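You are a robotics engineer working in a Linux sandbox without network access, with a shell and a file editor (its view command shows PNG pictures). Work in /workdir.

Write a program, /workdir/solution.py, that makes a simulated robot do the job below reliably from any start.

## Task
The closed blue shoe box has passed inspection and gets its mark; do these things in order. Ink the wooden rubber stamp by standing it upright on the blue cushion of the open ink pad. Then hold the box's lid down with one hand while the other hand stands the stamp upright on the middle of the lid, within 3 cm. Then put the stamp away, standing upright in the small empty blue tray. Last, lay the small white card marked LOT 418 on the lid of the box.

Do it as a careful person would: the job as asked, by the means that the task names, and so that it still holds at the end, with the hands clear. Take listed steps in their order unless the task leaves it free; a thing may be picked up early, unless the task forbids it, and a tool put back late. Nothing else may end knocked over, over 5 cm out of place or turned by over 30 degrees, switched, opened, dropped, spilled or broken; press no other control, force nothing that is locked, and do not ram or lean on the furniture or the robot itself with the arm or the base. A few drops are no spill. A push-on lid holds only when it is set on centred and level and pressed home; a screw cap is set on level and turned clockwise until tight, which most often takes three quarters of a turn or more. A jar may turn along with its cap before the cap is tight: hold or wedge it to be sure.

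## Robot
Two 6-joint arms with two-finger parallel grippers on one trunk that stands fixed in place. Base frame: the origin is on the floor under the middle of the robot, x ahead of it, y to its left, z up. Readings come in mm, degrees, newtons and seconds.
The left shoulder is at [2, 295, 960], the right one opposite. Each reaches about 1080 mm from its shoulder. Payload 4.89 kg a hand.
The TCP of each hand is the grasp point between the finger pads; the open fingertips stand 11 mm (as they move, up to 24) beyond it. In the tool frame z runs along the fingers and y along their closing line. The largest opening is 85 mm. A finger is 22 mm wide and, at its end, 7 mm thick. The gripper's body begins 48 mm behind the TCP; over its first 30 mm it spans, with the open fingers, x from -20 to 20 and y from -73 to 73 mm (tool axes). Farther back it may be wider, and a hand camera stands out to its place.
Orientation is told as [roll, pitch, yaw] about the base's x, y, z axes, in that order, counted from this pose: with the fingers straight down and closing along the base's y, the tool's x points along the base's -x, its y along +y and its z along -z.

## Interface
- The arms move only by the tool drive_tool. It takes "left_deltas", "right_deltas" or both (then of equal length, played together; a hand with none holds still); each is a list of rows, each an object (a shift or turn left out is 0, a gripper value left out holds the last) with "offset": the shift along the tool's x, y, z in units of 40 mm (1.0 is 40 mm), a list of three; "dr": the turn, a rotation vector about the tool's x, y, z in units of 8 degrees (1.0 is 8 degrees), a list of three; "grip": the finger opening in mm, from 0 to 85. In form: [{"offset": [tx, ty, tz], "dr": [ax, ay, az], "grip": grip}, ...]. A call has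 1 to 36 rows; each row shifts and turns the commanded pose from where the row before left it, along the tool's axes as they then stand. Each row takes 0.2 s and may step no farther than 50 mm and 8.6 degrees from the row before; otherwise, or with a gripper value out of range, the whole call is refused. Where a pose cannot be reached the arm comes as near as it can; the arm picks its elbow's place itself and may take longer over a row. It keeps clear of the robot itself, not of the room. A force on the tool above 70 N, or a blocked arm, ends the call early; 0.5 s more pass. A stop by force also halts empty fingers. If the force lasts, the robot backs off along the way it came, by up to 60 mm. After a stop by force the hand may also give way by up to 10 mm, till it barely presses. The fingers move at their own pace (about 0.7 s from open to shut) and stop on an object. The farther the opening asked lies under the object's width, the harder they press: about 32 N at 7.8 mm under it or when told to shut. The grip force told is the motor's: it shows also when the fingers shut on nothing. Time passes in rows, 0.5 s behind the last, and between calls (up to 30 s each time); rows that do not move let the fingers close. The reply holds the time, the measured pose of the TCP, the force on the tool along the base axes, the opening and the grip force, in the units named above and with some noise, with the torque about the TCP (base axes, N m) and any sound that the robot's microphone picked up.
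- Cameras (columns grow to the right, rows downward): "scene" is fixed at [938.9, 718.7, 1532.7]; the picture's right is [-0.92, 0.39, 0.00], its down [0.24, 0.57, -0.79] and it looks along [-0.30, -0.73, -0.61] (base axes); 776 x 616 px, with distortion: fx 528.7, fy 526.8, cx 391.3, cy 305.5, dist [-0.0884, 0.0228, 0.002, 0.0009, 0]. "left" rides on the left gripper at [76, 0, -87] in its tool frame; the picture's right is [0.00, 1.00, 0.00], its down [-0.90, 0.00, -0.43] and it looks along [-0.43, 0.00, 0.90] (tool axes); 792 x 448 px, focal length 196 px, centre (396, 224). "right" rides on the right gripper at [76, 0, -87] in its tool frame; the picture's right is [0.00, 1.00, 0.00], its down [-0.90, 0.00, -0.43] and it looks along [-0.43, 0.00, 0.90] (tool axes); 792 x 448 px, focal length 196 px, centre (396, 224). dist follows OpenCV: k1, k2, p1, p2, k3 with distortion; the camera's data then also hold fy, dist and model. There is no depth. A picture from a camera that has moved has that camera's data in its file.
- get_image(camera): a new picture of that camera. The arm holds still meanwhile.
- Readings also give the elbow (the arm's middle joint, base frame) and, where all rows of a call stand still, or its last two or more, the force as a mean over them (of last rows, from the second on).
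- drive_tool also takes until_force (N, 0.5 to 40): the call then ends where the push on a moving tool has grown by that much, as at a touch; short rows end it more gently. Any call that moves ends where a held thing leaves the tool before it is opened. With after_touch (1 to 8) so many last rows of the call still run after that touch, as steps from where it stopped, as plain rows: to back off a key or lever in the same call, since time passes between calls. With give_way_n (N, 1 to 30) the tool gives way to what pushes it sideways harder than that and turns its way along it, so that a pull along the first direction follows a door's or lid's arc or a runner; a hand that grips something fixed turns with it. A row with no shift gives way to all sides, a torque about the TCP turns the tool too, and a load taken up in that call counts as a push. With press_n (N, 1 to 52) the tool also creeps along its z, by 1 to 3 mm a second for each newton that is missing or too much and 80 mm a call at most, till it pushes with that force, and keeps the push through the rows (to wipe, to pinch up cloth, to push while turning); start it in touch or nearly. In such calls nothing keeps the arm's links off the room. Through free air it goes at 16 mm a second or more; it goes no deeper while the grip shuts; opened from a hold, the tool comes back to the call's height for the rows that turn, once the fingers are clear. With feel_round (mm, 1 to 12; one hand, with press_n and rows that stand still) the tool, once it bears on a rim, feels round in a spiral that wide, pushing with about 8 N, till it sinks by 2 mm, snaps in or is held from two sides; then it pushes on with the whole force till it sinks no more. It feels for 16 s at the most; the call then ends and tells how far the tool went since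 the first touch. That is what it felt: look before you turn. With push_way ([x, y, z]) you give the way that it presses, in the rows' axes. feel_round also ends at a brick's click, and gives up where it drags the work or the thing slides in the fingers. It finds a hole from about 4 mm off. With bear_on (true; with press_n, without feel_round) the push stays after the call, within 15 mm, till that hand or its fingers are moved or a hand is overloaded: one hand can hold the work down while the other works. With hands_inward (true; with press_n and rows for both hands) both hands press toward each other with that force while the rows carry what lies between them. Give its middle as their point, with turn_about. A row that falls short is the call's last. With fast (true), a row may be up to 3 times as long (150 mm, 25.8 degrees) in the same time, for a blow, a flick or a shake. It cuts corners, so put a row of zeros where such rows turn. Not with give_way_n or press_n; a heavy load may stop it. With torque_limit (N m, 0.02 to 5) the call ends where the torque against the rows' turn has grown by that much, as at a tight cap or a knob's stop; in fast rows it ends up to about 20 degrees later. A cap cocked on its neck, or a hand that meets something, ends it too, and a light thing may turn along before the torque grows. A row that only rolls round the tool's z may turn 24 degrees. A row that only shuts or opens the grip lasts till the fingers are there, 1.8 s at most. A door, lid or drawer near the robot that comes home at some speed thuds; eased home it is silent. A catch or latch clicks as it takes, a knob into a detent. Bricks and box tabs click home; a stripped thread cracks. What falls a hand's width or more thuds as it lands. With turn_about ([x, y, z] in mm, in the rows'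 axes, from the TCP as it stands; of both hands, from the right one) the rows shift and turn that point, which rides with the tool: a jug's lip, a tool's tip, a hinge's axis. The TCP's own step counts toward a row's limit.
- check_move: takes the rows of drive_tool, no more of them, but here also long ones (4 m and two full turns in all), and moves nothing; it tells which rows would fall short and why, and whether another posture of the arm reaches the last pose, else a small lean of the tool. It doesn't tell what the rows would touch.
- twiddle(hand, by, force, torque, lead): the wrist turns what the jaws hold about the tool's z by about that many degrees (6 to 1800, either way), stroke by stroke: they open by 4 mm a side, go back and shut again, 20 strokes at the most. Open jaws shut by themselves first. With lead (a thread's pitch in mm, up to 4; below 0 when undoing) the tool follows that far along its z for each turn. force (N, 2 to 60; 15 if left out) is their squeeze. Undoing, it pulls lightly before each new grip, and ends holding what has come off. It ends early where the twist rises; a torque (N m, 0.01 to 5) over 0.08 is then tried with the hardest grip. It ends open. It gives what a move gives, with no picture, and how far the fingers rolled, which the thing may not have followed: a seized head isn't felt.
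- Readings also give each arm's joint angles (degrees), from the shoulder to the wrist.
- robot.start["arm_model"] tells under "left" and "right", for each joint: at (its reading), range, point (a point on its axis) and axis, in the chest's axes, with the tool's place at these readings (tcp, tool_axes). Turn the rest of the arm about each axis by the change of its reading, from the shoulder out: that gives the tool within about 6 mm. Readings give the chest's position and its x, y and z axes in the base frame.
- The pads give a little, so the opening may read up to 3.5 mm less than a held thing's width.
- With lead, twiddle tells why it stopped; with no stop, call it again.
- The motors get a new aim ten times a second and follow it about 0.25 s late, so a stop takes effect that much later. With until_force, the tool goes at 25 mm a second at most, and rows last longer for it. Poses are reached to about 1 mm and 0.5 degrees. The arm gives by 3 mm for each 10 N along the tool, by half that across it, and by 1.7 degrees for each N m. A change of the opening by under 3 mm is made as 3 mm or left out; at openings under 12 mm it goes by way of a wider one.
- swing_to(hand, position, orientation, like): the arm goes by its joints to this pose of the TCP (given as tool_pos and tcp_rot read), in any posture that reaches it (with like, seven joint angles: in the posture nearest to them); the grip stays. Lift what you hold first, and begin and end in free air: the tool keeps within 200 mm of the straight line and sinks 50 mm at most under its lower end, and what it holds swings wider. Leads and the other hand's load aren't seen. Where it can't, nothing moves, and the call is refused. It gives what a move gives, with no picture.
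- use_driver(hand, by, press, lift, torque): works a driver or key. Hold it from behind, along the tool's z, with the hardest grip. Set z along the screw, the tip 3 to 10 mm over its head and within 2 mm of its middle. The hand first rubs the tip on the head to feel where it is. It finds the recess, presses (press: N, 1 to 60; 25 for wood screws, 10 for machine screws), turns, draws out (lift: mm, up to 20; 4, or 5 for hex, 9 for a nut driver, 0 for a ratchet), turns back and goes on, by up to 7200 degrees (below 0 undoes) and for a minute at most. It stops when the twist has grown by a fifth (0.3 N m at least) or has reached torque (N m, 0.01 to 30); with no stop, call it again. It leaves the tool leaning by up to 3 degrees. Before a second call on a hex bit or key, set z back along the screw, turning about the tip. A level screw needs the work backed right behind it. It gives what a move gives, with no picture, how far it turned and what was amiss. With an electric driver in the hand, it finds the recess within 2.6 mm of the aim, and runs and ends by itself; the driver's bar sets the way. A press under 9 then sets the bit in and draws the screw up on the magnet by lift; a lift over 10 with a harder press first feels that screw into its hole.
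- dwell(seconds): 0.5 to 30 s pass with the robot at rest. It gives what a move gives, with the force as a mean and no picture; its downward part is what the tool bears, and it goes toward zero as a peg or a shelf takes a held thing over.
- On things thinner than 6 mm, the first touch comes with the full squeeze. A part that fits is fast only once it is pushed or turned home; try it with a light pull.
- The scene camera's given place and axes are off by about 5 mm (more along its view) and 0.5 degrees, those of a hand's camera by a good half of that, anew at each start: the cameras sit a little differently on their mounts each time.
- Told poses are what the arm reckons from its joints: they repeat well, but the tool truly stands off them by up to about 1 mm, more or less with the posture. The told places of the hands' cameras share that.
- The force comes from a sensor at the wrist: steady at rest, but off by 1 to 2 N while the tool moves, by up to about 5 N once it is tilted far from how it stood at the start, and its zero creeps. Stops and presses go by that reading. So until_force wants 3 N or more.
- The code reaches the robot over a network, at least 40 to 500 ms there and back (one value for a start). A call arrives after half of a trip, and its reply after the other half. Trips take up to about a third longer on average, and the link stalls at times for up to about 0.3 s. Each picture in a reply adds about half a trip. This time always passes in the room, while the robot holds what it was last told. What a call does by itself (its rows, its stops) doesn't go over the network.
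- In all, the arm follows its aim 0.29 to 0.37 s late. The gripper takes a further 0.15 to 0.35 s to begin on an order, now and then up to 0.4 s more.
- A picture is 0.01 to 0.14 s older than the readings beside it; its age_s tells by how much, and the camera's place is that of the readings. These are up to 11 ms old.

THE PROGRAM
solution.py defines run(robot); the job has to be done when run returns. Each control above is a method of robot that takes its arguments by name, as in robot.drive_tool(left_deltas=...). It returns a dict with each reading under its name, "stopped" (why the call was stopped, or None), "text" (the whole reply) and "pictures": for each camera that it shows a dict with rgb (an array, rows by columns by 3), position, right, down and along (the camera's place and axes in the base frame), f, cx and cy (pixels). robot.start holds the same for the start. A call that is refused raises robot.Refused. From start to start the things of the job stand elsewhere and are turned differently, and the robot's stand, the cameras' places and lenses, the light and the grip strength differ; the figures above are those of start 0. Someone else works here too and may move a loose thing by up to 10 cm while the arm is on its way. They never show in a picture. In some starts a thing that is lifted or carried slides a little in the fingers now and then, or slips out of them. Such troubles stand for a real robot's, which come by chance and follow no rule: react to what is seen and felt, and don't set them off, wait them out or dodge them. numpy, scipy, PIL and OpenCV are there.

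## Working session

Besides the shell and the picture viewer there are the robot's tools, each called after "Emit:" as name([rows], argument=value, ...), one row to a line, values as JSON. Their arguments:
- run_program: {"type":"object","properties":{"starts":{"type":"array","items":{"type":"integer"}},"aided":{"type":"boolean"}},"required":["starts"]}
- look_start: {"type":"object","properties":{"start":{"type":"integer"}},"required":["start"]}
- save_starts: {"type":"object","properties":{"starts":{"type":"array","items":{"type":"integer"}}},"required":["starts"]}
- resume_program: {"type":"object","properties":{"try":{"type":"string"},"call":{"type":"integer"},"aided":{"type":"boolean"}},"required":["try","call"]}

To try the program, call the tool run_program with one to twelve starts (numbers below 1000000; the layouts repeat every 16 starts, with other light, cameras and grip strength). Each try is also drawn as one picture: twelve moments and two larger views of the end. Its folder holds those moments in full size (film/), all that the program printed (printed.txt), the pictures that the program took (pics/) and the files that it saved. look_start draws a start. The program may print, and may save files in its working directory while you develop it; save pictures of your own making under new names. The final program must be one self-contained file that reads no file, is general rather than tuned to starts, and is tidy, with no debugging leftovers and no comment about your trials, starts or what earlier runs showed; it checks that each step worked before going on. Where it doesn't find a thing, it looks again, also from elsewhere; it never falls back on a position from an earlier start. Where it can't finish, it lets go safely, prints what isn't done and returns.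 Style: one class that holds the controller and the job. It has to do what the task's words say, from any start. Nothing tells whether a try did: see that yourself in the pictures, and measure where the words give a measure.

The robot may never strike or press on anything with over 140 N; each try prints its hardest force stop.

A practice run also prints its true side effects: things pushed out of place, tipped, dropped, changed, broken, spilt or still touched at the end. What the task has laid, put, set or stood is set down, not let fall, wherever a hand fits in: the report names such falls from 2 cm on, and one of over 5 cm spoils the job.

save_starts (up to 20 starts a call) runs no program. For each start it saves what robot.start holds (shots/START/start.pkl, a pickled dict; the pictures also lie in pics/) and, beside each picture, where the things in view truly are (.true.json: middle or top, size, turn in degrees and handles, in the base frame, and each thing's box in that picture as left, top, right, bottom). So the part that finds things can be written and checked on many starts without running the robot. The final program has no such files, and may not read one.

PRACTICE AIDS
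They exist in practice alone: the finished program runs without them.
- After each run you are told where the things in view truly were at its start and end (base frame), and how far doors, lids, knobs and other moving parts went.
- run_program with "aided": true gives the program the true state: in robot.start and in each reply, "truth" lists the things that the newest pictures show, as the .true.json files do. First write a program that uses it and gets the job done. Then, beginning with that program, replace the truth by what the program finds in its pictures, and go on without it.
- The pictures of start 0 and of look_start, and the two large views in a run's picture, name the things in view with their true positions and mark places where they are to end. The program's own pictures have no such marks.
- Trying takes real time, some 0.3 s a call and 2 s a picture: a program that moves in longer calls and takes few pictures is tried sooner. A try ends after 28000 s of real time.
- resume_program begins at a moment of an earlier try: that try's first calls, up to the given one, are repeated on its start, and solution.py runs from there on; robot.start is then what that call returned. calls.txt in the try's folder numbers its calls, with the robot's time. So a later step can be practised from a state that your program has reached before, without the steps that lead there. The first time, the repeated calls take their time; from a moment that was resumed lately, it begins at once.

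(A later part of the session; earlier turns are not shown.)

```bash
cd /workdir/dev; wc -l main.py; sed -n 1,420p main.py
```

```text
1574 main.py
"""Ink the stamp, stamp the shoe box, put the stamp away and lay the card on the lid.

Lengths are in mm, angles in degrees, forces in N. A pose is a 4 x 4 matrix in the base frame;
the pose of a thing is that of the middle of its underside.
"""
from itertools import chain, product
from types import SimpleNamespace

import cv2
import numpy as np
from scipy.ndimage import map_coordinates
from scipy.optimize import minimize
from scipy.spatial.distance import cdist
from scipy.spatial.transform import Rotation

HANDS = ("left", "right")
OTHER = {"left": "right", "right": "left"}
SIDE = {"left": 1.0, "right": -1.0}
UP = np.array([0.0, 0.0, 1.0])
FINGERS_DOWN = np.diag([-1.0, 1.0, -1.0])
CAMERA = np.array([76.0, 0.0, -87.0])       # a hand camera's place in its tool frame
FREE_RAY = np.array([-0.22, 0.0, 0.975])    # its line of sight just past the fingertips
TIP = 24.0                                  # shut fingertips beyond the TCP

COUNTER = 860.0
WORK_CENTRE = np.array([700.0, 0.0])        # where both arms work with ease
WORK_DEPTH = 430.0                          # on the right, cleaning things stand behind it
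BOX = (309.0, 219.0, 130.0)
TRAY = (128.0, 198.0, 30.0)
CUSHION = (100.0, 62.0, 14.0)
PAD_LID = (110.0, 72.0, 10.0)               # lies open along a long side of the cushion
CARD = (105.0, 74.0, 1.0)
PLATE = (226.0, 332.0, 52.0)                # the green top of the needle detector
BLOCK = (62.0, 31.0, 17.0)                  # the foot of the stamp
KNOB = np.array([0.0, 0.0, 62.0])
KNOB_RADIUS = 15.5
STANDING_HEIGHT = {"pad": CUSHION[2], "box": BOX[2], "tray": 3.0, "counter": 0.0}

MARGIN = 14.0                               # kept between a travelling arm and the things
ARM_GAP = 20.0                              # kept between the two arms on top of that
KNOB_OPENING = 62.0
NARROW_OPENING = 46.0                       # for the knob of a stamp that has fallen over
FINGER_LAG = 3.0                            # by which a dragging fingertip trails its aim
GOOD_MATCH = 0.78                           # overlap of a silhouette with its colour in a picture
FAIR_MATCH = 0.7                            # the same, for a thing that is expected there
CARD_MATCH = 0.57                           # correlation of the card's face with a picture
CARD_SLANT = (30, 58)                       # lines of sight to the card, from the vertical
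MARGINAL = 1000.0                           # cost of a pose that leaves no room for corrections
TRIES = 8


def frame(place=(0.0, 0.0, 0.0), axes=np.eye(3)):
    pose = np.eye(4)
    pose[:3, :3], pose[:3, 3] = axes, place
    return pose


def turned(axis, degrees, place=(0.0, 0.0, 0.0)):
    return frame(place, Rotation.from_euler(axis, degrees, degrees=True).as_matrix())


def aimed(heading, lean, roll):
    """Tool leaning from straight down toward a heading; roll 0 has the camera underneath."""
    return turned("ZYZ", [heading, 180.0 - lean, roll])


def moved(pose, shift):
    return frame(shift) @ pose


def apply(pose, points):
    return np.asarray(points) @ pose[:3, :3].T + pose[:3, 3]


def local(pose, points):
    return (np.asarray(points) - pose[:3, 3]) @ pose[:3, :3]


def apart(one, two):
    """Distance and angle between two poses."""
    cosine = (np.trace(one[:3, :3].T @ two[:3, :3]) - 1.0) / 2.0
    return np.linalg.norm(one[:3, 3] - two[:3, 3]), np.degrees(np.arccos(np.clip(cosine, -1, 1)))


def between(one, two, share):
    turn = Rotation.from_matrix(one[:3, :3].T @ two[:3, :3]).as_rotvec()
    return frame(one[:3, 3] + share * (two[:3, 3] - one[:3, 3]),
                 one[:3, :3] @ Rotation.from_rotvec(share * turn).as_matrix())


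def level(way):
    """The level unit vector along a direction."""
    return np.append(way[:2], 0.0) / np.hypot(*way[:2])


def yaw_of(pose):
    return np.degrees(np.arctan2(pose[1, 0], pose[0, 0]))


def upright(pose):
    return pose[2, 2] > np.cos(np.radians(10))


def outline(size, height, per_side=6):
    """Points round a level rectangle, side by side."""
    corners = np.array([[1, 1], [-1, 1], [-1, -1], [1, -1], [1, 1]]) * size[:2] / 2.0
    flat = np.vstack([np.linspace(a, b, per_side, endpoint=False)
                      for a, b in zip(corners, corners[1:])])
    return np.column_stack([flat, np.full(len(flat), height)])


def lattice(half, step):
    """A square of level points, as the rows and columns of a picture."""
    ticks = step * np.arange(-int(half / step), int(half / step) + 1)
    return np.stack([*np.meshgrid(ticks, ticks), np.zeros((len(ticks),) * 2)], axis=-1)


def ring(radius, height):
    angles = np.linspace(0.0, 2.0 * np.pi, 12, endpoint=False)
    return np.column_stack([radius * np.cos(angles), radius * np.sin(angles), np.full(12, height)])


# What is looked for: its colour, and its shape as convex clouds of points.
LOOKS = {
    "box": ("blue", [np.vstack([outline((301, 211), 0), outline(BOX, 94), outline(BOX, BOX[2])])]),
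    "tray": ("blue", [np.vstack([outline(TRAY, 0), outline(TRAY, TRAY[2])])]),
    "pad": ("blue", [outline(CUSHION, CUSHION[2])]),
    "detector": ("green", [outline(PLATE, PLATE[2])]),
    "stamp": ("wood", [
        outline((58, 28), BLOCK[2], 2),
        np.vstack([ring(7, BLOCK[2]), ring(6.5, 38)]),
        np.vstack([ring(6.5, 37)] + [ring(15 * np.cos(a), 61.5 + 15 * np.sin(a))
                                     for a in np.radians([-25, 0, 25, 50, 75])])]),
}
# Zones of a silhouette: of any colour, of the thing's colour or that of ink, of the thing's colour.
OPEN, INKY, PLAIN = 1, 2, 3
STAMP_FOOT = np.vstack([outline((57, 27), 1, 2), outline((60, 30), BLOCK[2] - 1, 2)])
STAMP_LABEL = np.array([(x, 15.5, z) for x, z in product((-29, 29), (3, 16))])
# The ways in which the stamp can rest on a level top: upright, on a side, on an end.
STAMP_RESTS = (frame(), turned("x", 90, (0, 39, 15.5)), turned("y", 108, (-39, 0, 35)))
STAMP_LEANING = turned("x", 56, (0, 32, 13))    # with its knob on the rim of the tray
STAMP_BALLS = np.array([(x, 0, 12, 15) for x in (-20, 0, 20)] + [(0, 0, 36, 9), (*KNOB, KNOB_RADIUS)])
# The card's face, painted in this order: middle, size and log brightness of paper, words and frame.
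CARD_PRINT = (((0, 0), CARD[:2], 0.0), ((-15.5, 27.9), (59, 7), -0.3), ((30.8, 27.9), (28, 7), -0.3),
              ((-31.4, 15.8), (30.5, 6), -0.14), ((4.7, 15.8), (28.5, 6), -0.14),
              ((0, -12.6), (93, 38.4), -0.15), ((0, -12.6), (91, 36.4), 0.0))
CARD_BALLS = np.column_stack([outline(CARD, 0.5, 3), np.full(12, 0.5)])


class StampJob:
    """Controller of both arms, and the job that they do."""

    def __init__(self, robot):
        self.robot = robot
        self.readings = dict(robot.start)
        self.things = {}                        # name: pose, for all that has been found
        self.evidence = {}                      # name: weight of the sightings behind that pose
        self.counter = None                     # on the counter's front edge, x pointing inward
        self.pad_lid = np.zeros(3)              # evidence of the way from the cushion to its dark lid
        self.load = dict.fromkeys(HANDS)        # name and pose in the tool frame of what is held
        self.failed_grips = []                  # tool poses from which the knob could not be taken
        self.holder = None                      # the hand that is pressing on the lid
        self.free_force = np.zeros(3)           # what that hand felt before it pressed
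        self.read_arm_model()

    # ------------------------------------------------------------------ the job

    def run(self):
        steps = [("inking the stamp", lambda: self.stand_stamp("pad")),
                 ("stamping the lid", lambda: self.stand_stamp("box")),
                 ("putting the stamp away", lambda: self.stand_stamp("tray")),
                 ("laying the card on the lid", self.lay_card)]
        while steps and self.persist(*steps[0]):
            print("done:", steps.pop(0)[0])
        for hand in HANDS:
            self.persist(f"clearing the {hand} hand", lambda: self.clear_away(hand), tries=2)
        if steps:
            print("not done:", ", ".join(name for name, _ in steps))

    def persist(self, name, step, tries=TRIES):
        """Repeat a step until it goes through. Each step starts from what is seen and felt."""
        for _ in range(tries):
            try:
                step()
                return True
            except (RuntimeError, self.robot.Refused) as trouble:
                print(f"{name}: {trouble}")
        return False

    def clear_away(self, hand):
        self.free_up()
        self.park(hand, self.flip(hand))

    def free_up(self):
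        """Let go of the lid, and set down whatever an unfinished move has left in a hand."""
        self.release_lid()
        for hand in HANDS:
            if self.holds(hand, "stamp"):
                self.spot_card()
                self.carry_stamp(hand, "counter")
            elif self.holds(hand, "card"):
                self.put_card_down(hand, "counter")

    # ------------------------------------------------------------------ the stamp

    def stand_stamp(self, station):
        """Stand the stamp on a station, by way of another one where one grip won't reach."""
        self.free_up()
        for _ in range(5):
            self.survey("box", "tray", "pad", "stamp")
            plan = self.plan_transfer(station)
            if plan is None:
                self.nudge_stamp()
                self.look_closer()
                continue
            self.park(OTHER[plan.hand])
            self.failed_grips.append(plan.grip)
            self.pick_stamp(plan.hand, plan.grip)
            self.failed_grips.clear()
            self.carry_stamp(plan.hand, plan.target)
            if plan.target == station:
                return
        raise RuntimeError("the stamp does not get within reach of its place")

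    def plan_transfer(self, station):
        """Choose the hand, its grip and the station to go to next; a fallen stamp is stood up first."""
        stamp, here = self.things["stamp"], self.station_of_stamp()
        for target in (station, "pad", "counter") if upright(stamp) else ("counter",):
            if target != station and target == here:
                continue
            if target == "counter":
                self.spot_card()
            plans = [self.best_grip(hand, target) for hand in HANDS]
            for plan in sorted(filter(None, plans), key=lambda plan: plan.cost):
                if target != "box" or self.plan_hold(plan.hand, plan.placing) is not None:
                    return plan
        return None

    def best_grip(self, hand, target):
        """The cheapest free grip from which the stamp can be stood on the target, if any."""
        stamp, places = self.things["stamp"], self.stamp_places(target)
        grips = np.array([self.knob_grip(aimed(*angles)) for angles
                          in product(range(-180, 180, 10), (0, *range(10, 60, 5)), (0, 180))])
        joints = self.solve(hand, grips, 1)
        leans, camera_rise = np.hypot(grips[:, 0, 2], grips[:, 1, 2]), grips[:, 2, :3] @ CAMERA
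        costs = (self.strain(joints) + self.strain(self.solve(hand, frame(25 * UP) @ grips, 1))
                 + 60.0 * np.abs(leans - 0.2) + 2.0 * np.maximum(0.0, 75.0 - camera_rise)
                 + 0.05 * np.abs(joints - self.joints(hand)).sum(axis=1))
        for failed in self.failed_grips:
            alike = np.abs(np.sum(grips[:, :3, 1:3] * failed[:3, 1:3], axis=1)).min(axis=1) > np.cos(np.radians(20))
            costs += 100.0 * (alike & (np.linalg.norm(grips[:, :3, 3] - failed[:3, 3], axis=1) < 20))
        best, limit = None, MARGINAL
        for index in self.cheapest(costs):
            grip, cost = grips[index], costs[index]
            if cost >= limit:
                break
            reach_in = [grip @ frame(-back * UP) for back in (0, 35, 70)]
            gap = self.gap(hand, reach_in, self.knob_opening(), ("stamp", "other arm", "hollow"))
            fingers = np.vstack([self.hand_balls(grip, opening) for opening in (2 * KNOB_RADIUS, NARROW_OPENING)])
            if gap < 1 or self.ball_gap(fingers, self.placed(stamp, STAMP_BALLS[:-1])) < 2:
                continue
            cost += 5.0 * max(0.0, 12.0 - gap)
            placing = self.best_placing(hand, np.linalg.inv(grip) @ stamp, joints[index], places, limit - cost)
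            if placing:
                limit = cost + placing[0]
                best = SimpleNamespace(cost=limit, hand=hand, grip=grip, target=target, placing=placing[1])
        return best

    def knob_opening(self):
        return KNOB_OPENING if upright(self.things["stamp"]) else NARROW_OPENING

    def knob_grip(self, attitude):
        """Tool pose with the knob between the pads and the fingertips off the ground."""
        knob = apply(self.things["stamp"], KNOB)
        axis = attitude[:3, 2]
        lowest = knob[2] + 22.0 * axis[2] - 11.0 * abs(attitude[2, 0])
        short = max(0.0, self.ground(knob) + 4.0 - lowest)
        return moved(attitude, knob + short * axis / axis[2])

    def stamp_places(self, target):
        """Poses that the stamp may take on a target, and their costs.

        On the counter it may also be laid, knob toward the robot, to be taken anew. lift leads to
        the pose to come down from; spare is the room wanted round the hand; shared weighs the room
        left for the other hand.
        """
        if target == "counter":
            spots = self.free_spots(50.0)
        else:
            slack = {"pad": (0,), "box": (0, 8, 14), "tray": (0, 15)}[target]
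            spots = [(moved(self.things[target], (-off * np.cos(a), -off * np.sin(a), 0)), 2.0 * off)
                     for off in slack for a in np.radians((-40, 0, 40) if off else (0,))]
        if target == "pad":
            turns = [(turned("z", half + skew), 3.0 * abs(skew)) for skew in (0, -4, 4, -8, 8) for half in (0, 180)]
        else:
            turns = [(turned("z", yaw), 0.0) for yaw in range(0, 360, 8)]
        if target == "counter":
            lying = [turned("z", yaw) @ rest @ turned("z", half)
                     for yaw, rest, half in product(range(0, 360, 15), STAMP_RESTS[1:], (0, 180))]
            turns += [(turn, 500.0 + 100.0 * turn[0, 2]) for turn in lying]
        poses, costs = (np.array(column) for column in zip(*turns))
        return SimpleNamespace(
            poses=np.concatenate([moved(spot, STANDING_HEIGHT[target] * UP) @ poses for spot, _ in spots]),
            costs=np.concatenate([cost + costs for _, cost in spots]),
            lift=self.lift_off(COUNTER + STANDING_HEIGHT[target]),
            spare=2.0 if target == "counter" else 10.0,
            shared=60.0 if target == "box" else 0.0)

    @staticmethod
    def lift_off(ground):
        """The shift that takes the stamp clear of a ground, and of the rim if that is the tray."""
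        return frame((TRAY[2] + 14.0 if ground == COUNTER + STANDING_HEIGHT["tray"] else 24.0) * UP)

    def best_placing(self, hand, in_hand, joints_before, places, limit=np.inf):
        """The cheapest free tool pose that stands the held stamp on one of the places, and its cost."""
        tools = places.poses @ np.linalg.inv(in_hand)
        joints = self.solve(hand, places.lift @ tools, 1)
        roll = np.abs(joints[:, 5] - joints_before[5])
        costs = (places.costs + self.strain(joints) + self.strain(self.solve(hand, tools, 1))
                 + 0.1 * roll + MARGINAL * (roll > 185) + places.shared * (1.0 + SIDE[hand] * tools[:, 1, 2]))
        best = None
        for index in self.thinned(self.cheapest(np.where(tools[:, 2, 2] < -0.15, costs, np.inf))):
            tool, cost = tools[index], costs[index]
            if cost >= limit:
                break
            gap = self.gap(hand, [tool, places.lift @ tool, tool @ frame(-70 * UP)], KNOB_OPENING,
                           ("stamp", "other arm"))
            cost += np.inf if gap < 2 else MARGINAL if gap < places.spare else 2.0 * max(0.0, 25.0 - gap)
            if cost < limit:
                best, limit = (cost, tool), cost
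        return best

    def pick_stamp(self, hand, grip):
        """Close in on the knob by sight, grip it and lift the stamp."""
        self.travel(hand, grip @ frame(-70 * UP), self.knob_opening())
        self.confirm_stamp(hand, 25.0)
        grip = self.knob_grip(frame(axes=grip[:3, :3]))
        self.glide(hand, grip @ frame(-40 * UP))
        try:
            if upright(self.things["stamp"]):
                self.glide(hand, grip, step=12)
            elif self.feel(hand, grip) and apart(self.pose(hand), grip)[0] > 10:
                raise RuntimeError("the fingers met something on their way to the knob")
            self.confirm_stamp(hand, 7.0)
            self.set_fingers(hand, 0)
            stamp = self.things.pop("stamp")
            if abs(self.opening(hand) - 2 * KNOB_RADIUS) > 6:
                raise RuntimeError("the fingers did not close on the knob")
        except RuntimeError:
            self.let_go(hand, NARROW_OPENING)
            raise
        centring = local(self.pose(hand), apply(stamp, KNOB))[1]
        self.load[hand] = "stamp", frame((0, -centring, 0)) @ np.linalg.inv(self.pose(hand)) @ stamp
        lift = self.lift_off(self.ground(stamp[:3, 3]))[2, 3]
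        self.glide(hand, self.raised(hand, self.pose(hand), lift), step=10)

    def carry_stamp(self, hand, target):
        """Stand the held stamp on the target, press it, let it go and see that it stands."""
        for _ in range(4):
            tool = self.lower_stamp(hand, target)
            if tool is not None:
                break
        else:
            raise RuntimeError(f"the {target} does not stay where it was seen")
        if target in ("pad", "box"):
            self.press(hand, 6.0, [self.pose(hand)] * 5)
        self.things["stamp"] = tool @ self.load[hand][1]
        self.let_go(hand, KNOB_OPENING)
        self.see_stamp(hand)
        self.survey("box", "tray", "pad", "stamp")
        if self.station_of_stamp() != target and target != "counter":
            raise RuntimeError(f"the stamp is not standing on the {target}")
        if target == "box" and not self.lid_is_held():
            raise RuntimeError("the lid was not held down")

    def lower_stamp(self, hand, target):
        """Bring the held stamp down on the target; the tool's pose, or None if the target has moved."""
        self.release_lid()
        self.survey("box", "tray", "pad")
        station, places = self.things.get(target), self.stamp_places(target)
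        placing = self.best_placing(hand, self.load[hand][1], self.joints(hand), places)
        if placing is None:
            raise RuntimeError(f"the {target} is out of reach in this grip")
        tool, hover = placing[1], places.lift @ placing[1]
        self.make_way(OTHER[hand], self.sweep(hand, [tool, hover], KNOB_OPENING))
        aside = moved(hover, 30.0 * UP - 70.0 * level(tool[:3, 0]))
        peek = target == "pad" and self.gap(hand, [aside], self.opening(hand)) > MARGIN
        self.travel(hand, aside if peek else hover)
        if not self.unmoved(hand, target, station, 15.0):
            return None
        if target == "box" and not (self.hold_lid(hand, tool) and self.unmoved(hand, target, station, 20.0)):
            return None
        if target != "counter":
            tool = moved(tool, self.things[target][:3, 3] - station[:3, 3])
            station, hover = self.things[target], places.lift @ tool
        self.travel(hand, hover)
        self.touch_down(hand, tool, 16.0, 36.0)
        if self.unmoved(hand, target, station, 8.0):
            return tool
        self.glide(hand, hover, step=10)
        return None

    def let_go(self, hand, opening):
        self.load[hand] = None
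        self.set_fingers(hand, max(opening, self.opening(hand)))
        self.glide(hand, self.pose(hand) @ frame(-70 * UP), step=15)

    def nudge_stamp(self):
        """Push a stamp that no grip reaches toward the open, with the shut fingertips."""
        hand, tool, shift = self.plan_nudge()
        self.park(OTHER[hand])
        self.travel(hand, moved(tool, 70 * UP), 0.0)
        if not self.unmoved(hand, "stamp", self.things["stamp"], 10.0):
            raise RuntimeError("the stamp is not where it was seen")
        self.feel(hand, tool)
        self.feel(hand, moved(self.pose(hand), shift))
        self.glide(hand, moved(self.pose(hand), -8.0 * level(shift)))
        self.glide(hand, self.raised(hand, self.pose(hand), 70.0), step=12)

    def plan_nudge(self):
```

```bash
cd /workdir/dev; sed -n 420,860p main.py
```

```text
    def plan_nudge(self):
        """Hand, tool pose low beside the stamp, and the shift that pushes it."""
        body = self.placed(self.things["stamp"], STAMP_BALLS)
        costs, pushes = self.stamp_pushes(body)
        for index in self.thinned(self.cheapest(costs)):
            spot, shift = pushes[index]
            for hand in self.free_hands(spot):
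                tools, strains = self.fingertip_poses(hand, [spot], range(0, 60, 10))
                for tool in tools[self.cheapest(strains)]:
                    path = [moved(tool, step) for step in (70 * UP, 35 * UP, *np.linspace(0 * UP, shift, 6))]
                    if self.ball_gap(self.hand_balls(tool, 0.0), body) > 2 and (
                            self.gap(hand, path, 0.0, ("stamp", "hollow", "other arm")) > 2):
                        return hand, tool, shift
        self.look_closer()
        raise RuntimeError("the stamp is out of reach")

    def stamp_pushes(self, body):
        """Costs, and starts and shifts, of pushes that move only the stamp.

        The cheap ones bring its knob nearer or give it room.
        """
        ground, passable = self.ground(body[-2, :3]), ("counter", "stamp", "hollow")
        spots = [spot for spot in lattice(72.0, 8.0).reshape(-1, 3) + (*body[-2, :2], ground + 7.0)
                 if 9 < self.ball_gap(np.array([[*spot, 0.0]]), body) < 30]
        costs, pushes = [], []
        for heading in range(0, 360, 20):
            way = turned("z", heading)[:3, 0]
            after, ahead = self.placed(frame(25.0 * way), body), body[-2, :3] + 55.0 * way
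            if self.ground(ahead) != ground or local(self.counter, ahead)[0] < 40 or (
                    self.room_gap(after, passable) < min(0.0, self.room_gap(body, passable)) - 1.0):
                continue
            cost = np.linalg.norm(after[-1, :2] - WORK_CENTRE) - 2.0 * min(40.0, self.room_gap(after[-1:], passable))
            for spot in spots:
                track = np.linspace((*spot, 6.0), (*spot + 42.0 * way, 6.0), 12)
                if self.ball_gap(track[:8], body) < -5 and self.room_gap(track, passable) > 2:
                    costs.append(cost + np.linalg.norm(track[7, :2] - body[-1, :2]))
                    pushes.append((spot, 42.0 * way))
        return np.array(costs), pushes

    def station_of_stamp(self):
        """The station on which the stamp stands properly, if any."""
        stamp = self.things["stamp"]
        if not upright(stamp):
            return None
        foot = apply(stamp, outline(BLOCK, 0, 1))
        for name, size, slack in (("pad", CUSHION, 1.5), ("tray", TRAY, 0.0)):
            if self.is_over(name, size, foot, slack):
                return name
        return "box" if np.hypot(*local(self.things["box"], stamp[:3, 3])[:2]) < 24 else None

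    # ------------------------------------------------------------------ holding the lid

    def plan_hold(self, stamper, placing):
        """A pose for the other hand's shut fingers on the lid, well clear of the stamping arm."""
        hand = OTHER[stamper]
        stamping = [placing, moved(placing, 25 * UP), placing @ frame(-70 * UP)]
        keep_off = self.sweep(stamper, stamping, KNOB_OPENING)
        spots = apply(self.things["box"], outline(np.subtract(BOX, 56), BOX[2], 4))
        tools, costs = self.fingertip_poses(hand, spots, range(0, 70, 10))
        best, limit, ample = None, MARGINAL, 100.0
        for index in self.cheapest(costs):
            tool, cost = tools[index], costs[index]
            if cost >= limit:
                break
            room = self.ball_gap(self.sweep(hand, [tool, moved(tool, 50 * UP)], 0.0), keep_off)
            cost += max(0.0, ample - room)
            if room > ARM_GAP + MARGIN and cost < limit and self.gap(
                    hand, [moved(tool, 15 * UP), moved(tool, 50 * UP)], 0.0, ("other arm",)) > 8:
                best, limit = tool, cost
        return best

    def hold_lid(self, stamper, placing):
        """Press on the lid with the hand that doesn't stamp; False if the box has moved."""
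        hand, tool = OTHER[stamper], self.plan_hold(stamper, placing)
        if tool is None:
            raise RuntimeError("no place for the hand on the lid")
        self.travel(hand, moved(tool, 50 * UP), 0.0)
        if not self.unmoved(hand, "box", self.things["box"], 18.0):
            self.park(hand)
            return False
        self.touch_down(hand, tool, 8.0, 8.0)
        self.free_force = self.force(hand)
        self.holder = hand
        self.press(hand, 8.0, [self.pose(hand)] * 6, bear_on=True)
        if not self.lid_is_held():
            raise RuntimeError("the hand does not bear on the lid")
        return True

    def lid_is_held(self):
        if self.holder is None:
            return False
        self.note(self.robot.dwell(seconds=0.6))
        return self.force(self.holder)[2] - self.free_force[2] > 3.0

    def release_lid(self):
        hand, self.holder = self.holder, None
        if hand:
            self.glide(hand, moved(self.pose(hand), 50 * UP), step=15)
            self.park(hand)

    def fingertip_poses(self, hand, spots, leans):
        """Tool poses with the shut fingertips on any of the spots, and their costs."""
        attitudes = [aimed(*angles) for angles in product(range(-180, 180, 15), leans, (0, 180))
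                     if angles[1] or angles[2]]
        tools = np.array([moved(tool, spot - apply(tool, (-11 * np.sign(round(tool[2, 0], 3)), 0, TIP)))
                          for spot in spots for tool in attitudes])
        joints = self.solve(hand, frame(50 * UP) @ tools, 1)
        return tools, (self.strain(joints) + self.strain(self.solve(hand, tools, 1))
                       + 60.0 * np.hypot(tools[:, 0, 2], tools[:, 1, 2])
                       + 0.05 * np.abs(joints - self.joints(hand)).sum(axis=1))

    # ------------------------------------------------------------------ the card

    def lay_card(self):
        self.free_up()
        for _ in range(6):
            self.survey("box", "tray", "pad")
            self.find_card()
            if self.card_is_on_lid():
                return
            pinch = self.plan_pinch(self.things["card"])
            if pinch is None:
                self.slide_card()
            else:
                self.pinch_card("right", pinch)
                self.put_card_down("right", "box")
        raise RuntimeError("the card is not on the lid yet")

    def card_is_on_lid(self):
        corners = apply(self.things["card"], outline(CARD, 0, 1))
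        return corners[:, 2].min() > COUNTER + BOX[2] - 5 and self.is_over("box", BOX, corners)

    def overhang(self, card):
        """How far the card sticks out over the counter's edge, in line with its middle."""
        outward = np.abs(self.counter[:3, 0] @ card[:3, :2]) + 1e-6
        return np.min(np.divide(CARD[:2], 2) / outward) - local(self.counter, card[:3, 3])[0]

    def plan_pinch(self, card, like=None):
        """A free pose of the level right hand with its pads above and below the overhang."""
        if card[2, 3] > COUNTER + 5 or self.overhang(card) < 18:
            return None
        along = local(self.counter, card[:3, 3])[1]
        tools = np.array([self.counter @ frame((-3 - 11 * abs(np.sin(np.radians(heading))), along, 1.5))
                          @ aimed(heading, 90, roll) @ frame(-TIP * UP)
                          for heading, roll in product(range(-10, 35, 5), (90, -90))])
        costs = (self.strain(self.solve("right", tools, -1)) + 60.0 * np.abs(tools[:, :3, 2] @ self.counter[:3, 1])
                 + 10.0 * (tools[:, 1, 0] < 0))
        if like is not None:
            costs += [10.0 * apart(like, tool)[1] for tool in tools]
        for index in self.cheapest(costs):
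            tool = tools[index]
            way = [tool @ frame(-70 * UP), tool, moved(tool, 30 * UP), moved(tool, 90 * UP)]
            if self.gap("right", way, 30.0, ("counter", "other arm"), -1) > 10:
                return tool
        return None

    def plan_slide(self):
        """Hand, tool pose on the card, and the card's next stop in the counter's frame.

        A card on the counter goes toward the edge, one on the rim of the lid to its middle.
        """
        card = self.things["card"]
        now = local(self.counter, card[:3, 3]) * (1, 1, 0)
        edge_depth = np.clip(self.overhang(card) + now[0] - 34.0, 13.0, 24.0)
        spot = card[:3, 3] + 7.0 * self.counter[:3, 0] + CARD[2] * UP
        poses = {}
        for hand in HANDS:
            tools, costs = self.fingertip_poses(hand, [spot], range(0, 45, 10))
            sights = tools[:, :3, :3] @ (TIP * UP - CAMERA)
            slants = np.degrees(np.arccos(-sights[:, 2] / np.linalg.norm(sights, axis=1)))
            poses[hand] = tools[self.cheapest(costs + 4.0 * np.maximum(0.0, np.abs(slants - 43.0) - 10.0))[:80]]
        ends = [np.array([edge_depth, now[1] + side, 0.0]) for side in sorted(range(-300, 301, 20), key=abs)]
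        ends = [end for end in ends if self.plan_pinch(moved(card, self.counter[:3, :3] @ (end - now))) is not None]
        if card[2, 3] > COUNTER + 5:
            ends = [local(self.counter, self.things["box"][:3, 3])]
        ways = [[end] for end in ends] + [[np.array([now[0], end[1], 0.0]), end] for end in ends]
        rim = self.placed(card, np.column_stack([outline(CARD, 5.0), np.zeros(24)]))
        for (spare, room), way in product(((8.0, 10.0), (-3.0, 10.0), (-np.inf, 2.0)), ways):
            stops = [self.counter[:3, :3] @ (stop - now) for stop in (now, *way)]
            shifts = np.vstack([np.linspace(a, b, 7)[1:] for a, b in zip(stops, stops[1:])])
            swept = np.vstack([self.placed(frame(shift), rim) for shift in shifts])
            if self.room_gap(swept, ("counter",)) < min(spare, self.room_gap(rim, ("counter",)) - 1.0):
                continue
            for rank, hand in product(range(80), HANDS):
                for tool in poses[hand][rank:rank + 1]:
                    path = [moved(tool, shift) for shift in (0 * UP, 50 * UP, *shifts[1::2], stops[-1] + 50 * UP)]
                    if self.gap(hand, path, 0.0, ("counter", "other arm")) > room:
                        return hand, tool, way[0]
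        del self.things["card"]
        raise RuntimeError("no free way for the card to the counter's edge")

    def slide_card(self):
        """Draw the card along with the shut fingertips, stage by stage and by sight."""
        hand, tool, goal = self.plan_slide()
        way = [tool, moved(tool, apply(self.counter, goal) - self.things["card"][:3, 3]), moved(tool, 50 * UP)]
        keep_off = self.sweep(hand, way + [moved(way[1], 50 * UP)], 0.0)
        self.make_way(OTHER[hand], keep_off)
        self.travel(hand, way[-1], 0.0)
        grasp = tool[:3, 3] - self.things["card"][:3, 3]
        self.touch_down(hand, tool, 6.0, 6.0)
        for _ in range(5):
            if not (self.watch_card(hand, keep_off) or self.see_card(hand)):
                break
            start, card = self.pose(hand), self.things["card"]
            shift = (apply(self.counter, goal) - card[:3, 3]) * (1, 1, 0)
            distance = np.linalg.norm(shift)
            if distance < 4.0 or np.linalg.norm(start[:3, 3] - card[:3, 3] - grasp) > 20.0:
                break
            shift *= 1.0 if distance < 36.0 else 1.0 - 18.0 / distance
            end = moved(start, shift + FINGER_LAG * level(shift))
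            self.press(hand, 5.0, [start] * 3 + self.straight(start, end, 9.0) + [end])
            self.things["card"] = moved(card, shift)
        self.glide(hand, moved(self.pose(hand), 50 * UP), step=15)

    def pinch_card(self, hand, tool):
        """Take the overhanging card by its faces while the other hand watches, and lift it."""
        watcher, inward = OTHER[hand], self.counter[:3, 0]
        lifts = [8.0 * UP, 14.0 * inward + 24.0 * UP, 35.0 * inward + 85.0 * UP]
        way = [tool @ frame(-70 * UP), tool, moved(tool, lifts[-1]), moved(tool, 200 * UP)]
        keep_off = self.sweep(hand, way, 30.0, -1)
        self.park(watcher)
        self.travel(hand, way[0], 30.0, flip=-1)
        if not self.watch_card(hand, keep_off):
            raise RuntimeError("the card is not seen at the edge")
        card, tool = self.things["card"], self.plan_pinch(self.things["card"], tool)
        if tool is None or apart(tool, way[1])[0] > 25 or apart(tool, way[1])[1] > 12:
            raise RuntimeError("the card has moved")
        self.glide(hand, tool @ frame(-70 * UP))
        self.glide(hand, tool @ frame(-45 * UP))
        self.feel(hand, tool @ frame(8 * UP))
        tool = moved(self.pose(hand) @ frame(-3 * UP), (tool[2, 3] - self.pose(hand)[2, 3]) * UP)
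        self.glide(hand, tool)
        if not self.watch_card(hand, keep_off) or apart(card, self.things["card"])[0] > 8:
            self.glide(hand, tool @ frame(-70 * UP))
            raise RuntimeError("the card is not between the fingers")
        self.set_fingers(hand, 0)
        self.load[hand] = "card", np.linalg.inv(self.pose(hand)) @ self.things.pop("card")
        for lift in lifts:
            self.glide(hand, moved(tool, lift), step=12)
        if not self.sees_held_card(hand, watcher):
            for lift in (*lifts[1::-1], 0 * UP):
                self.glide(hand, moved(tool, lift), step=12)
            self.load[hand] = None
            self.set_fingers(hand, 30.0)
            self.glide(hand, tool @ frame(-70 * UP))
            raise RuntimeError("the card did not come along")

    def sees_held_card(self, hand, watcher):
        """Look for the card in the fingers, and note how it sits there."""
        expected = self.pose(hand) @ self.load[hand][1]
        for _ in chain([watcher], self.viewpoints([watcher], expected[:3, 3], (20, 55))):
            view = self.snap(watcher)
            _, card = self.match_card(view, expected, 24.0, 0.7)
            if card is not None and card[:3, 2] @ (view.place - card[:3, 3]) > 100:
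                self.load[hand] = "card", np.linalg.inv(self.pose(hand)) @ card
                return True
        return False

    def put_card_down(self, hand, target):
        """Rest the card's far edge on the target, then lower its near edge and slip out."""
        in_hand = self.load[hand][1]
        if self.pose(OTHER[hand])[0, 3] > 450:
            self.park(OTHER[hand])
        for _ in range(3):
            self.survey("box")
            station = self.things.get(target)
            tool, slipped = self.plan_laying(hand, in_hand, target)
            self.travel(hand, moved(tool, 18 * UP), flip=-1)
            if self.unmoved(hand, target, station, 15.0):
                break
        else:
            raise RuntimeError(f"the {target} does not stay where it was seen")
        self.feel(hand, tool)
        card = self.pose(hand) @ in_hand
        self.load[hand] = None
        self.set_fingers(hand, 12.0)
        path = self.straight(self.pose(hand), slipped, 5.0, 2.0)
        self.follow(hand, path, np.linspace(15.0, 36.0, len(path)))
        back = -level(slipped[:3, 2])
        self.glide(hand, moved(slipped, 45.0 * back), step=8)
        self.glide(hand, moved(slipped, 75.0 * back + 60.0 * UP), step=15)
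        self.things["card"] = turned("z", yaw_of(card), (*card[:2, 3], COUNTER + STANDING_HEIGHT[target]))

    def plan_laying(self, hand, in_hand, target):
        """Tool poses with the card's far edge on the target, and with the lower fingertip on it."""
        ground = COUNTER + STANDING_HEIGHT[target]
        spots = self.free_spots(80.0) if target == "counter" else [(self.things[target], 0.0)]
        roll = 90.0 * np.sign(self.pose(hand)[:3, 1] @ aimed(0, 90, 90)[:3, 1])
        plans = []
        for (spot, cost), heading, dip in product(spots, range(-20, 65, 10), (26, 29, 32, 36)):
            attitude = aimed(heading, 90 - dip, roll)
            corners = apply(attitude @ in_hand, outline(CARD, 0, 1))
            tool = moved(attitude, np.append(spot[:2, 3] - corners[:, :2].mean(axis=0),
                                             ground + 2.0 - corners[:, 2].min()))
            steep = aimed(heading, 45, roll)
            tip = apply(tool, TIP * UP) - 16.0 * aimed(heading, 90, roll)[:3, 2]
            tip[2] = ground + 4.0
            slipped = moved(steep, tip - apply(steep, (0, -25.0 * np.sign(steep[2, 1]), TIP - 2)))
            strain = self.strain(self.solve(hand, np.array([tool, slipped]), -1)).sum()
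            plans.append((cost + strain + 3.0 * dip + 0.2 * abs(heading), tool, slipped))
        for index in self.cheapest(np.array([plan[0] for plan in plans])):
            _, tool, slipped = plans[index]
            if min(self.gap(hand, [tool], 12.0, ("other arm", "load"), -1),
                   self.gap(hand, [moved(slipped, 2 * UP)], 36.0, ("other arm", "load"), -1)) > 3:
                return tool, slipped
        raise RuntimeError(f"no way to lay the card on the {target}")

    # ------------------------------------------------------------------ finding things

    def survey(self, *names):
        """Make sure that these things are known, looking from further places until they are."""
        def missing():
            return [name for name in names if name not in self.things]

        for camera in (*HANDS, "scene"):
            if self.counter is None:
                self.counter = self.find_edge(self.snap(camera))
        if self.counter is None:
            raise RuntimeError("the counter's edge is not seen")
        if not missing():
            return
        rounds = chain([[hand] for hand in HANDS if self.things], (
            self.viewpoints(self.free_hands(place), place, slant, 430.0, 1)
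            for place, slant in self.search_places(missing())))
        for hands in rounds:
            for hand in hands:
                self.look(hand)
            if "stamp" in names and "stamp" in self.things and not upright(self.things["stamp"]):
                self.look_closer()
            if not missing():
                return
        raise RuntimeError("not found: " + ", ".join(missing()))

    def look_closer(self):
        """Find the stamp afresh, from above and close by."""
        place = apply(self.things["stamp"], KNOB / 2.0)
        hand = next(self.viewpoints(self.free_hands(place), place, (0, 35), 250.0), None)
        del self.things["stamp"]
        if hand:
            self.look(hand)

    def search_places(self, names):
        """Places to look at: the middle of the counter, hints of the scene camera, then all along."""
        yield apply(self.counter, (200, 100, 0)), (0, 25)
        scene = self.snap("scene")
        for name in names:
            hint = None if name in self.things else self.search(scene, name)
            if hint is not None:
                yield hint[:3, 3], (0, 25)
        for slant, depth, along in product(((0, 25), (25, 45)), (150, 350), (-250, 300, 0, -500)):
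            yield apply(self.counter, (depth, along, 0)), slant

    def free_hands(self, place):
        """The hands that may be moved for a look, the nearer one first."""
        hands = HANDS if place[1] > -100 else HANDS[::-1]
        return [hand for hand in hands if hand != self.holder and not self.load[hand]]

    def viewpoints(self, hands, place, slant, distance=330.0, count=4, keep_off=None):
        """Bring a hand camera to different places with a free view of a place; yields the hand."""
        attitudes = np.array([aimed(*angles) for angles
                              in product(range(-180, 180, 15), range(0, 70, 10), (0, 180))])
        rays = attitudes[:, :3, :3] @ FREE_RAY
        slants = np.degrees(np.arccos(-rays[:, 2]))
        tools = attitudes.copy()
        tools[:, :3, 3] = place - distance * rays - attitudes[:, :3, :3] @ CAMERA
        for hand in hands:
            joints = self.solve(hand, tools, 1)
            costs = (self.strain(joints) + 0.1 * np.abs(joints - self.joints(hand)).sum(axis=1)
                     + 40.0 * np.abs(tools[:, :3, 1] @ self.counter[:3, 0])
                     + 0.5 * np.abs(slants - np.mean(slant)) + 20.0 * (tools[:, 2, 0] < 0) * (hand == "left"))
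            costs[(slants < slant[0]) | (slants > slant[1])] = np.inf
            used = []
            for index in self.cheapest(costs):
                tool, ray = tools[index], rays[index]
                if len(used) == count:
                    break
                if any(ray @ earlier > np.cos(np.radians(22)) for earlier in used):
                    continue
                sight = np.column_stack([place - np.linspace(70, distance, 8)[:, None] * ray, np.full(8, 15.0)])
                if self.gap(hand, [tool], 85.0) < 25 or min(
                        self.room_gap(sight, ("counter",)),
                        self.ball_gap(sight, self.current_balls(OTHER[hand]))) < 0:
                    continue
                if keep_off is not None and self.ball_gap(
                        self.balls(hand, tool, joints[index], 85.0), keep_off) < ARM_GAP + 25:
                    continue
                used.append(ray)
                if self.flip(hand) < 0:
                    self.park(hand)
                path = self.route(hand, tool, 1)
                if path is not None:
                    self.follow(hand, path)
                    yield hand

    def look(self, hand):
        """Take a picture and bring all that it shows up to date; returns the names of those."""
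        view = self.snap(hand)
        held = [load[0] for load in self.load.values() if load]
        return [name for name in LOOKS if name not in held and self.track(view, name)]

    def track(self, view, name):
        """Find a thing where it was, else near by, else anywhere; forget it if its place is empty."""
        known = self.things.get(name)
        if known is None:
            pose = self.search(view, name)
        elif name == "detector" or np.linalg.norm(known[:3, 3] - view.place) > 650:
            return False
        else:
            fit = self.fit(view, name, known, pull=1.0)
            pose = fit.pose if fit.seen > 0.25 and fit.match > GOOD_MATCH else self.search(view, name, known)
            if pose is None and fit.seen > 0.5 and fit.match > FAIR_MATCH:
                pose = fit.pose
            elif pose is None and fit.seen > 0.5 and fit.match < 0.5:
                del self.things[name]
                pose = self.search(view, name)
        if pose is not None:
            self.update(view, name, pose)
        return pose is not None

    def update(self, view, name, pose):
        """Take in a sighting. Of a station that stands still, close and steep views count most."""
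        sights = view.place - apply(pose, LOOKS[name][1][0])
        weight = total = max(sights[:, 2].min(), 20.0) / np.sum(sights ** 2, axis=1).max()
        if name != "stamp" and name in self.things and self.displacement(name, pose) < 30:
            total += 0.8 * self.evidence[name]
            pose = between(self.things[name], pose, weight / total)
        self.things[name], self.evidence[name] = pose, total
        if name == "pad":
            sides = [pose @ frame((0, side * PAD_LID[1], 0)) for side in (-1, 1)]
            shades = [self.sample(view, view.light, apply(side, outline((60, 30), 8.0))).mean() for side in sides]
            self.pad_lid = self.pad_lid + np.nan_to_num(shades[0] - shades[1]) * pose[:3, 1]

    def unmoved(self, hand, name, pose, slack):
        """Look whether a station is still where it was."""
        if name == "counter":
            return True
        self.look(hand)
        return name in self.things and self.displacement(name, pose) < slack

    def confirm_stamp(self, hand, slack):
        """Give the attempt up unless the stamp is seen where it was."""
```

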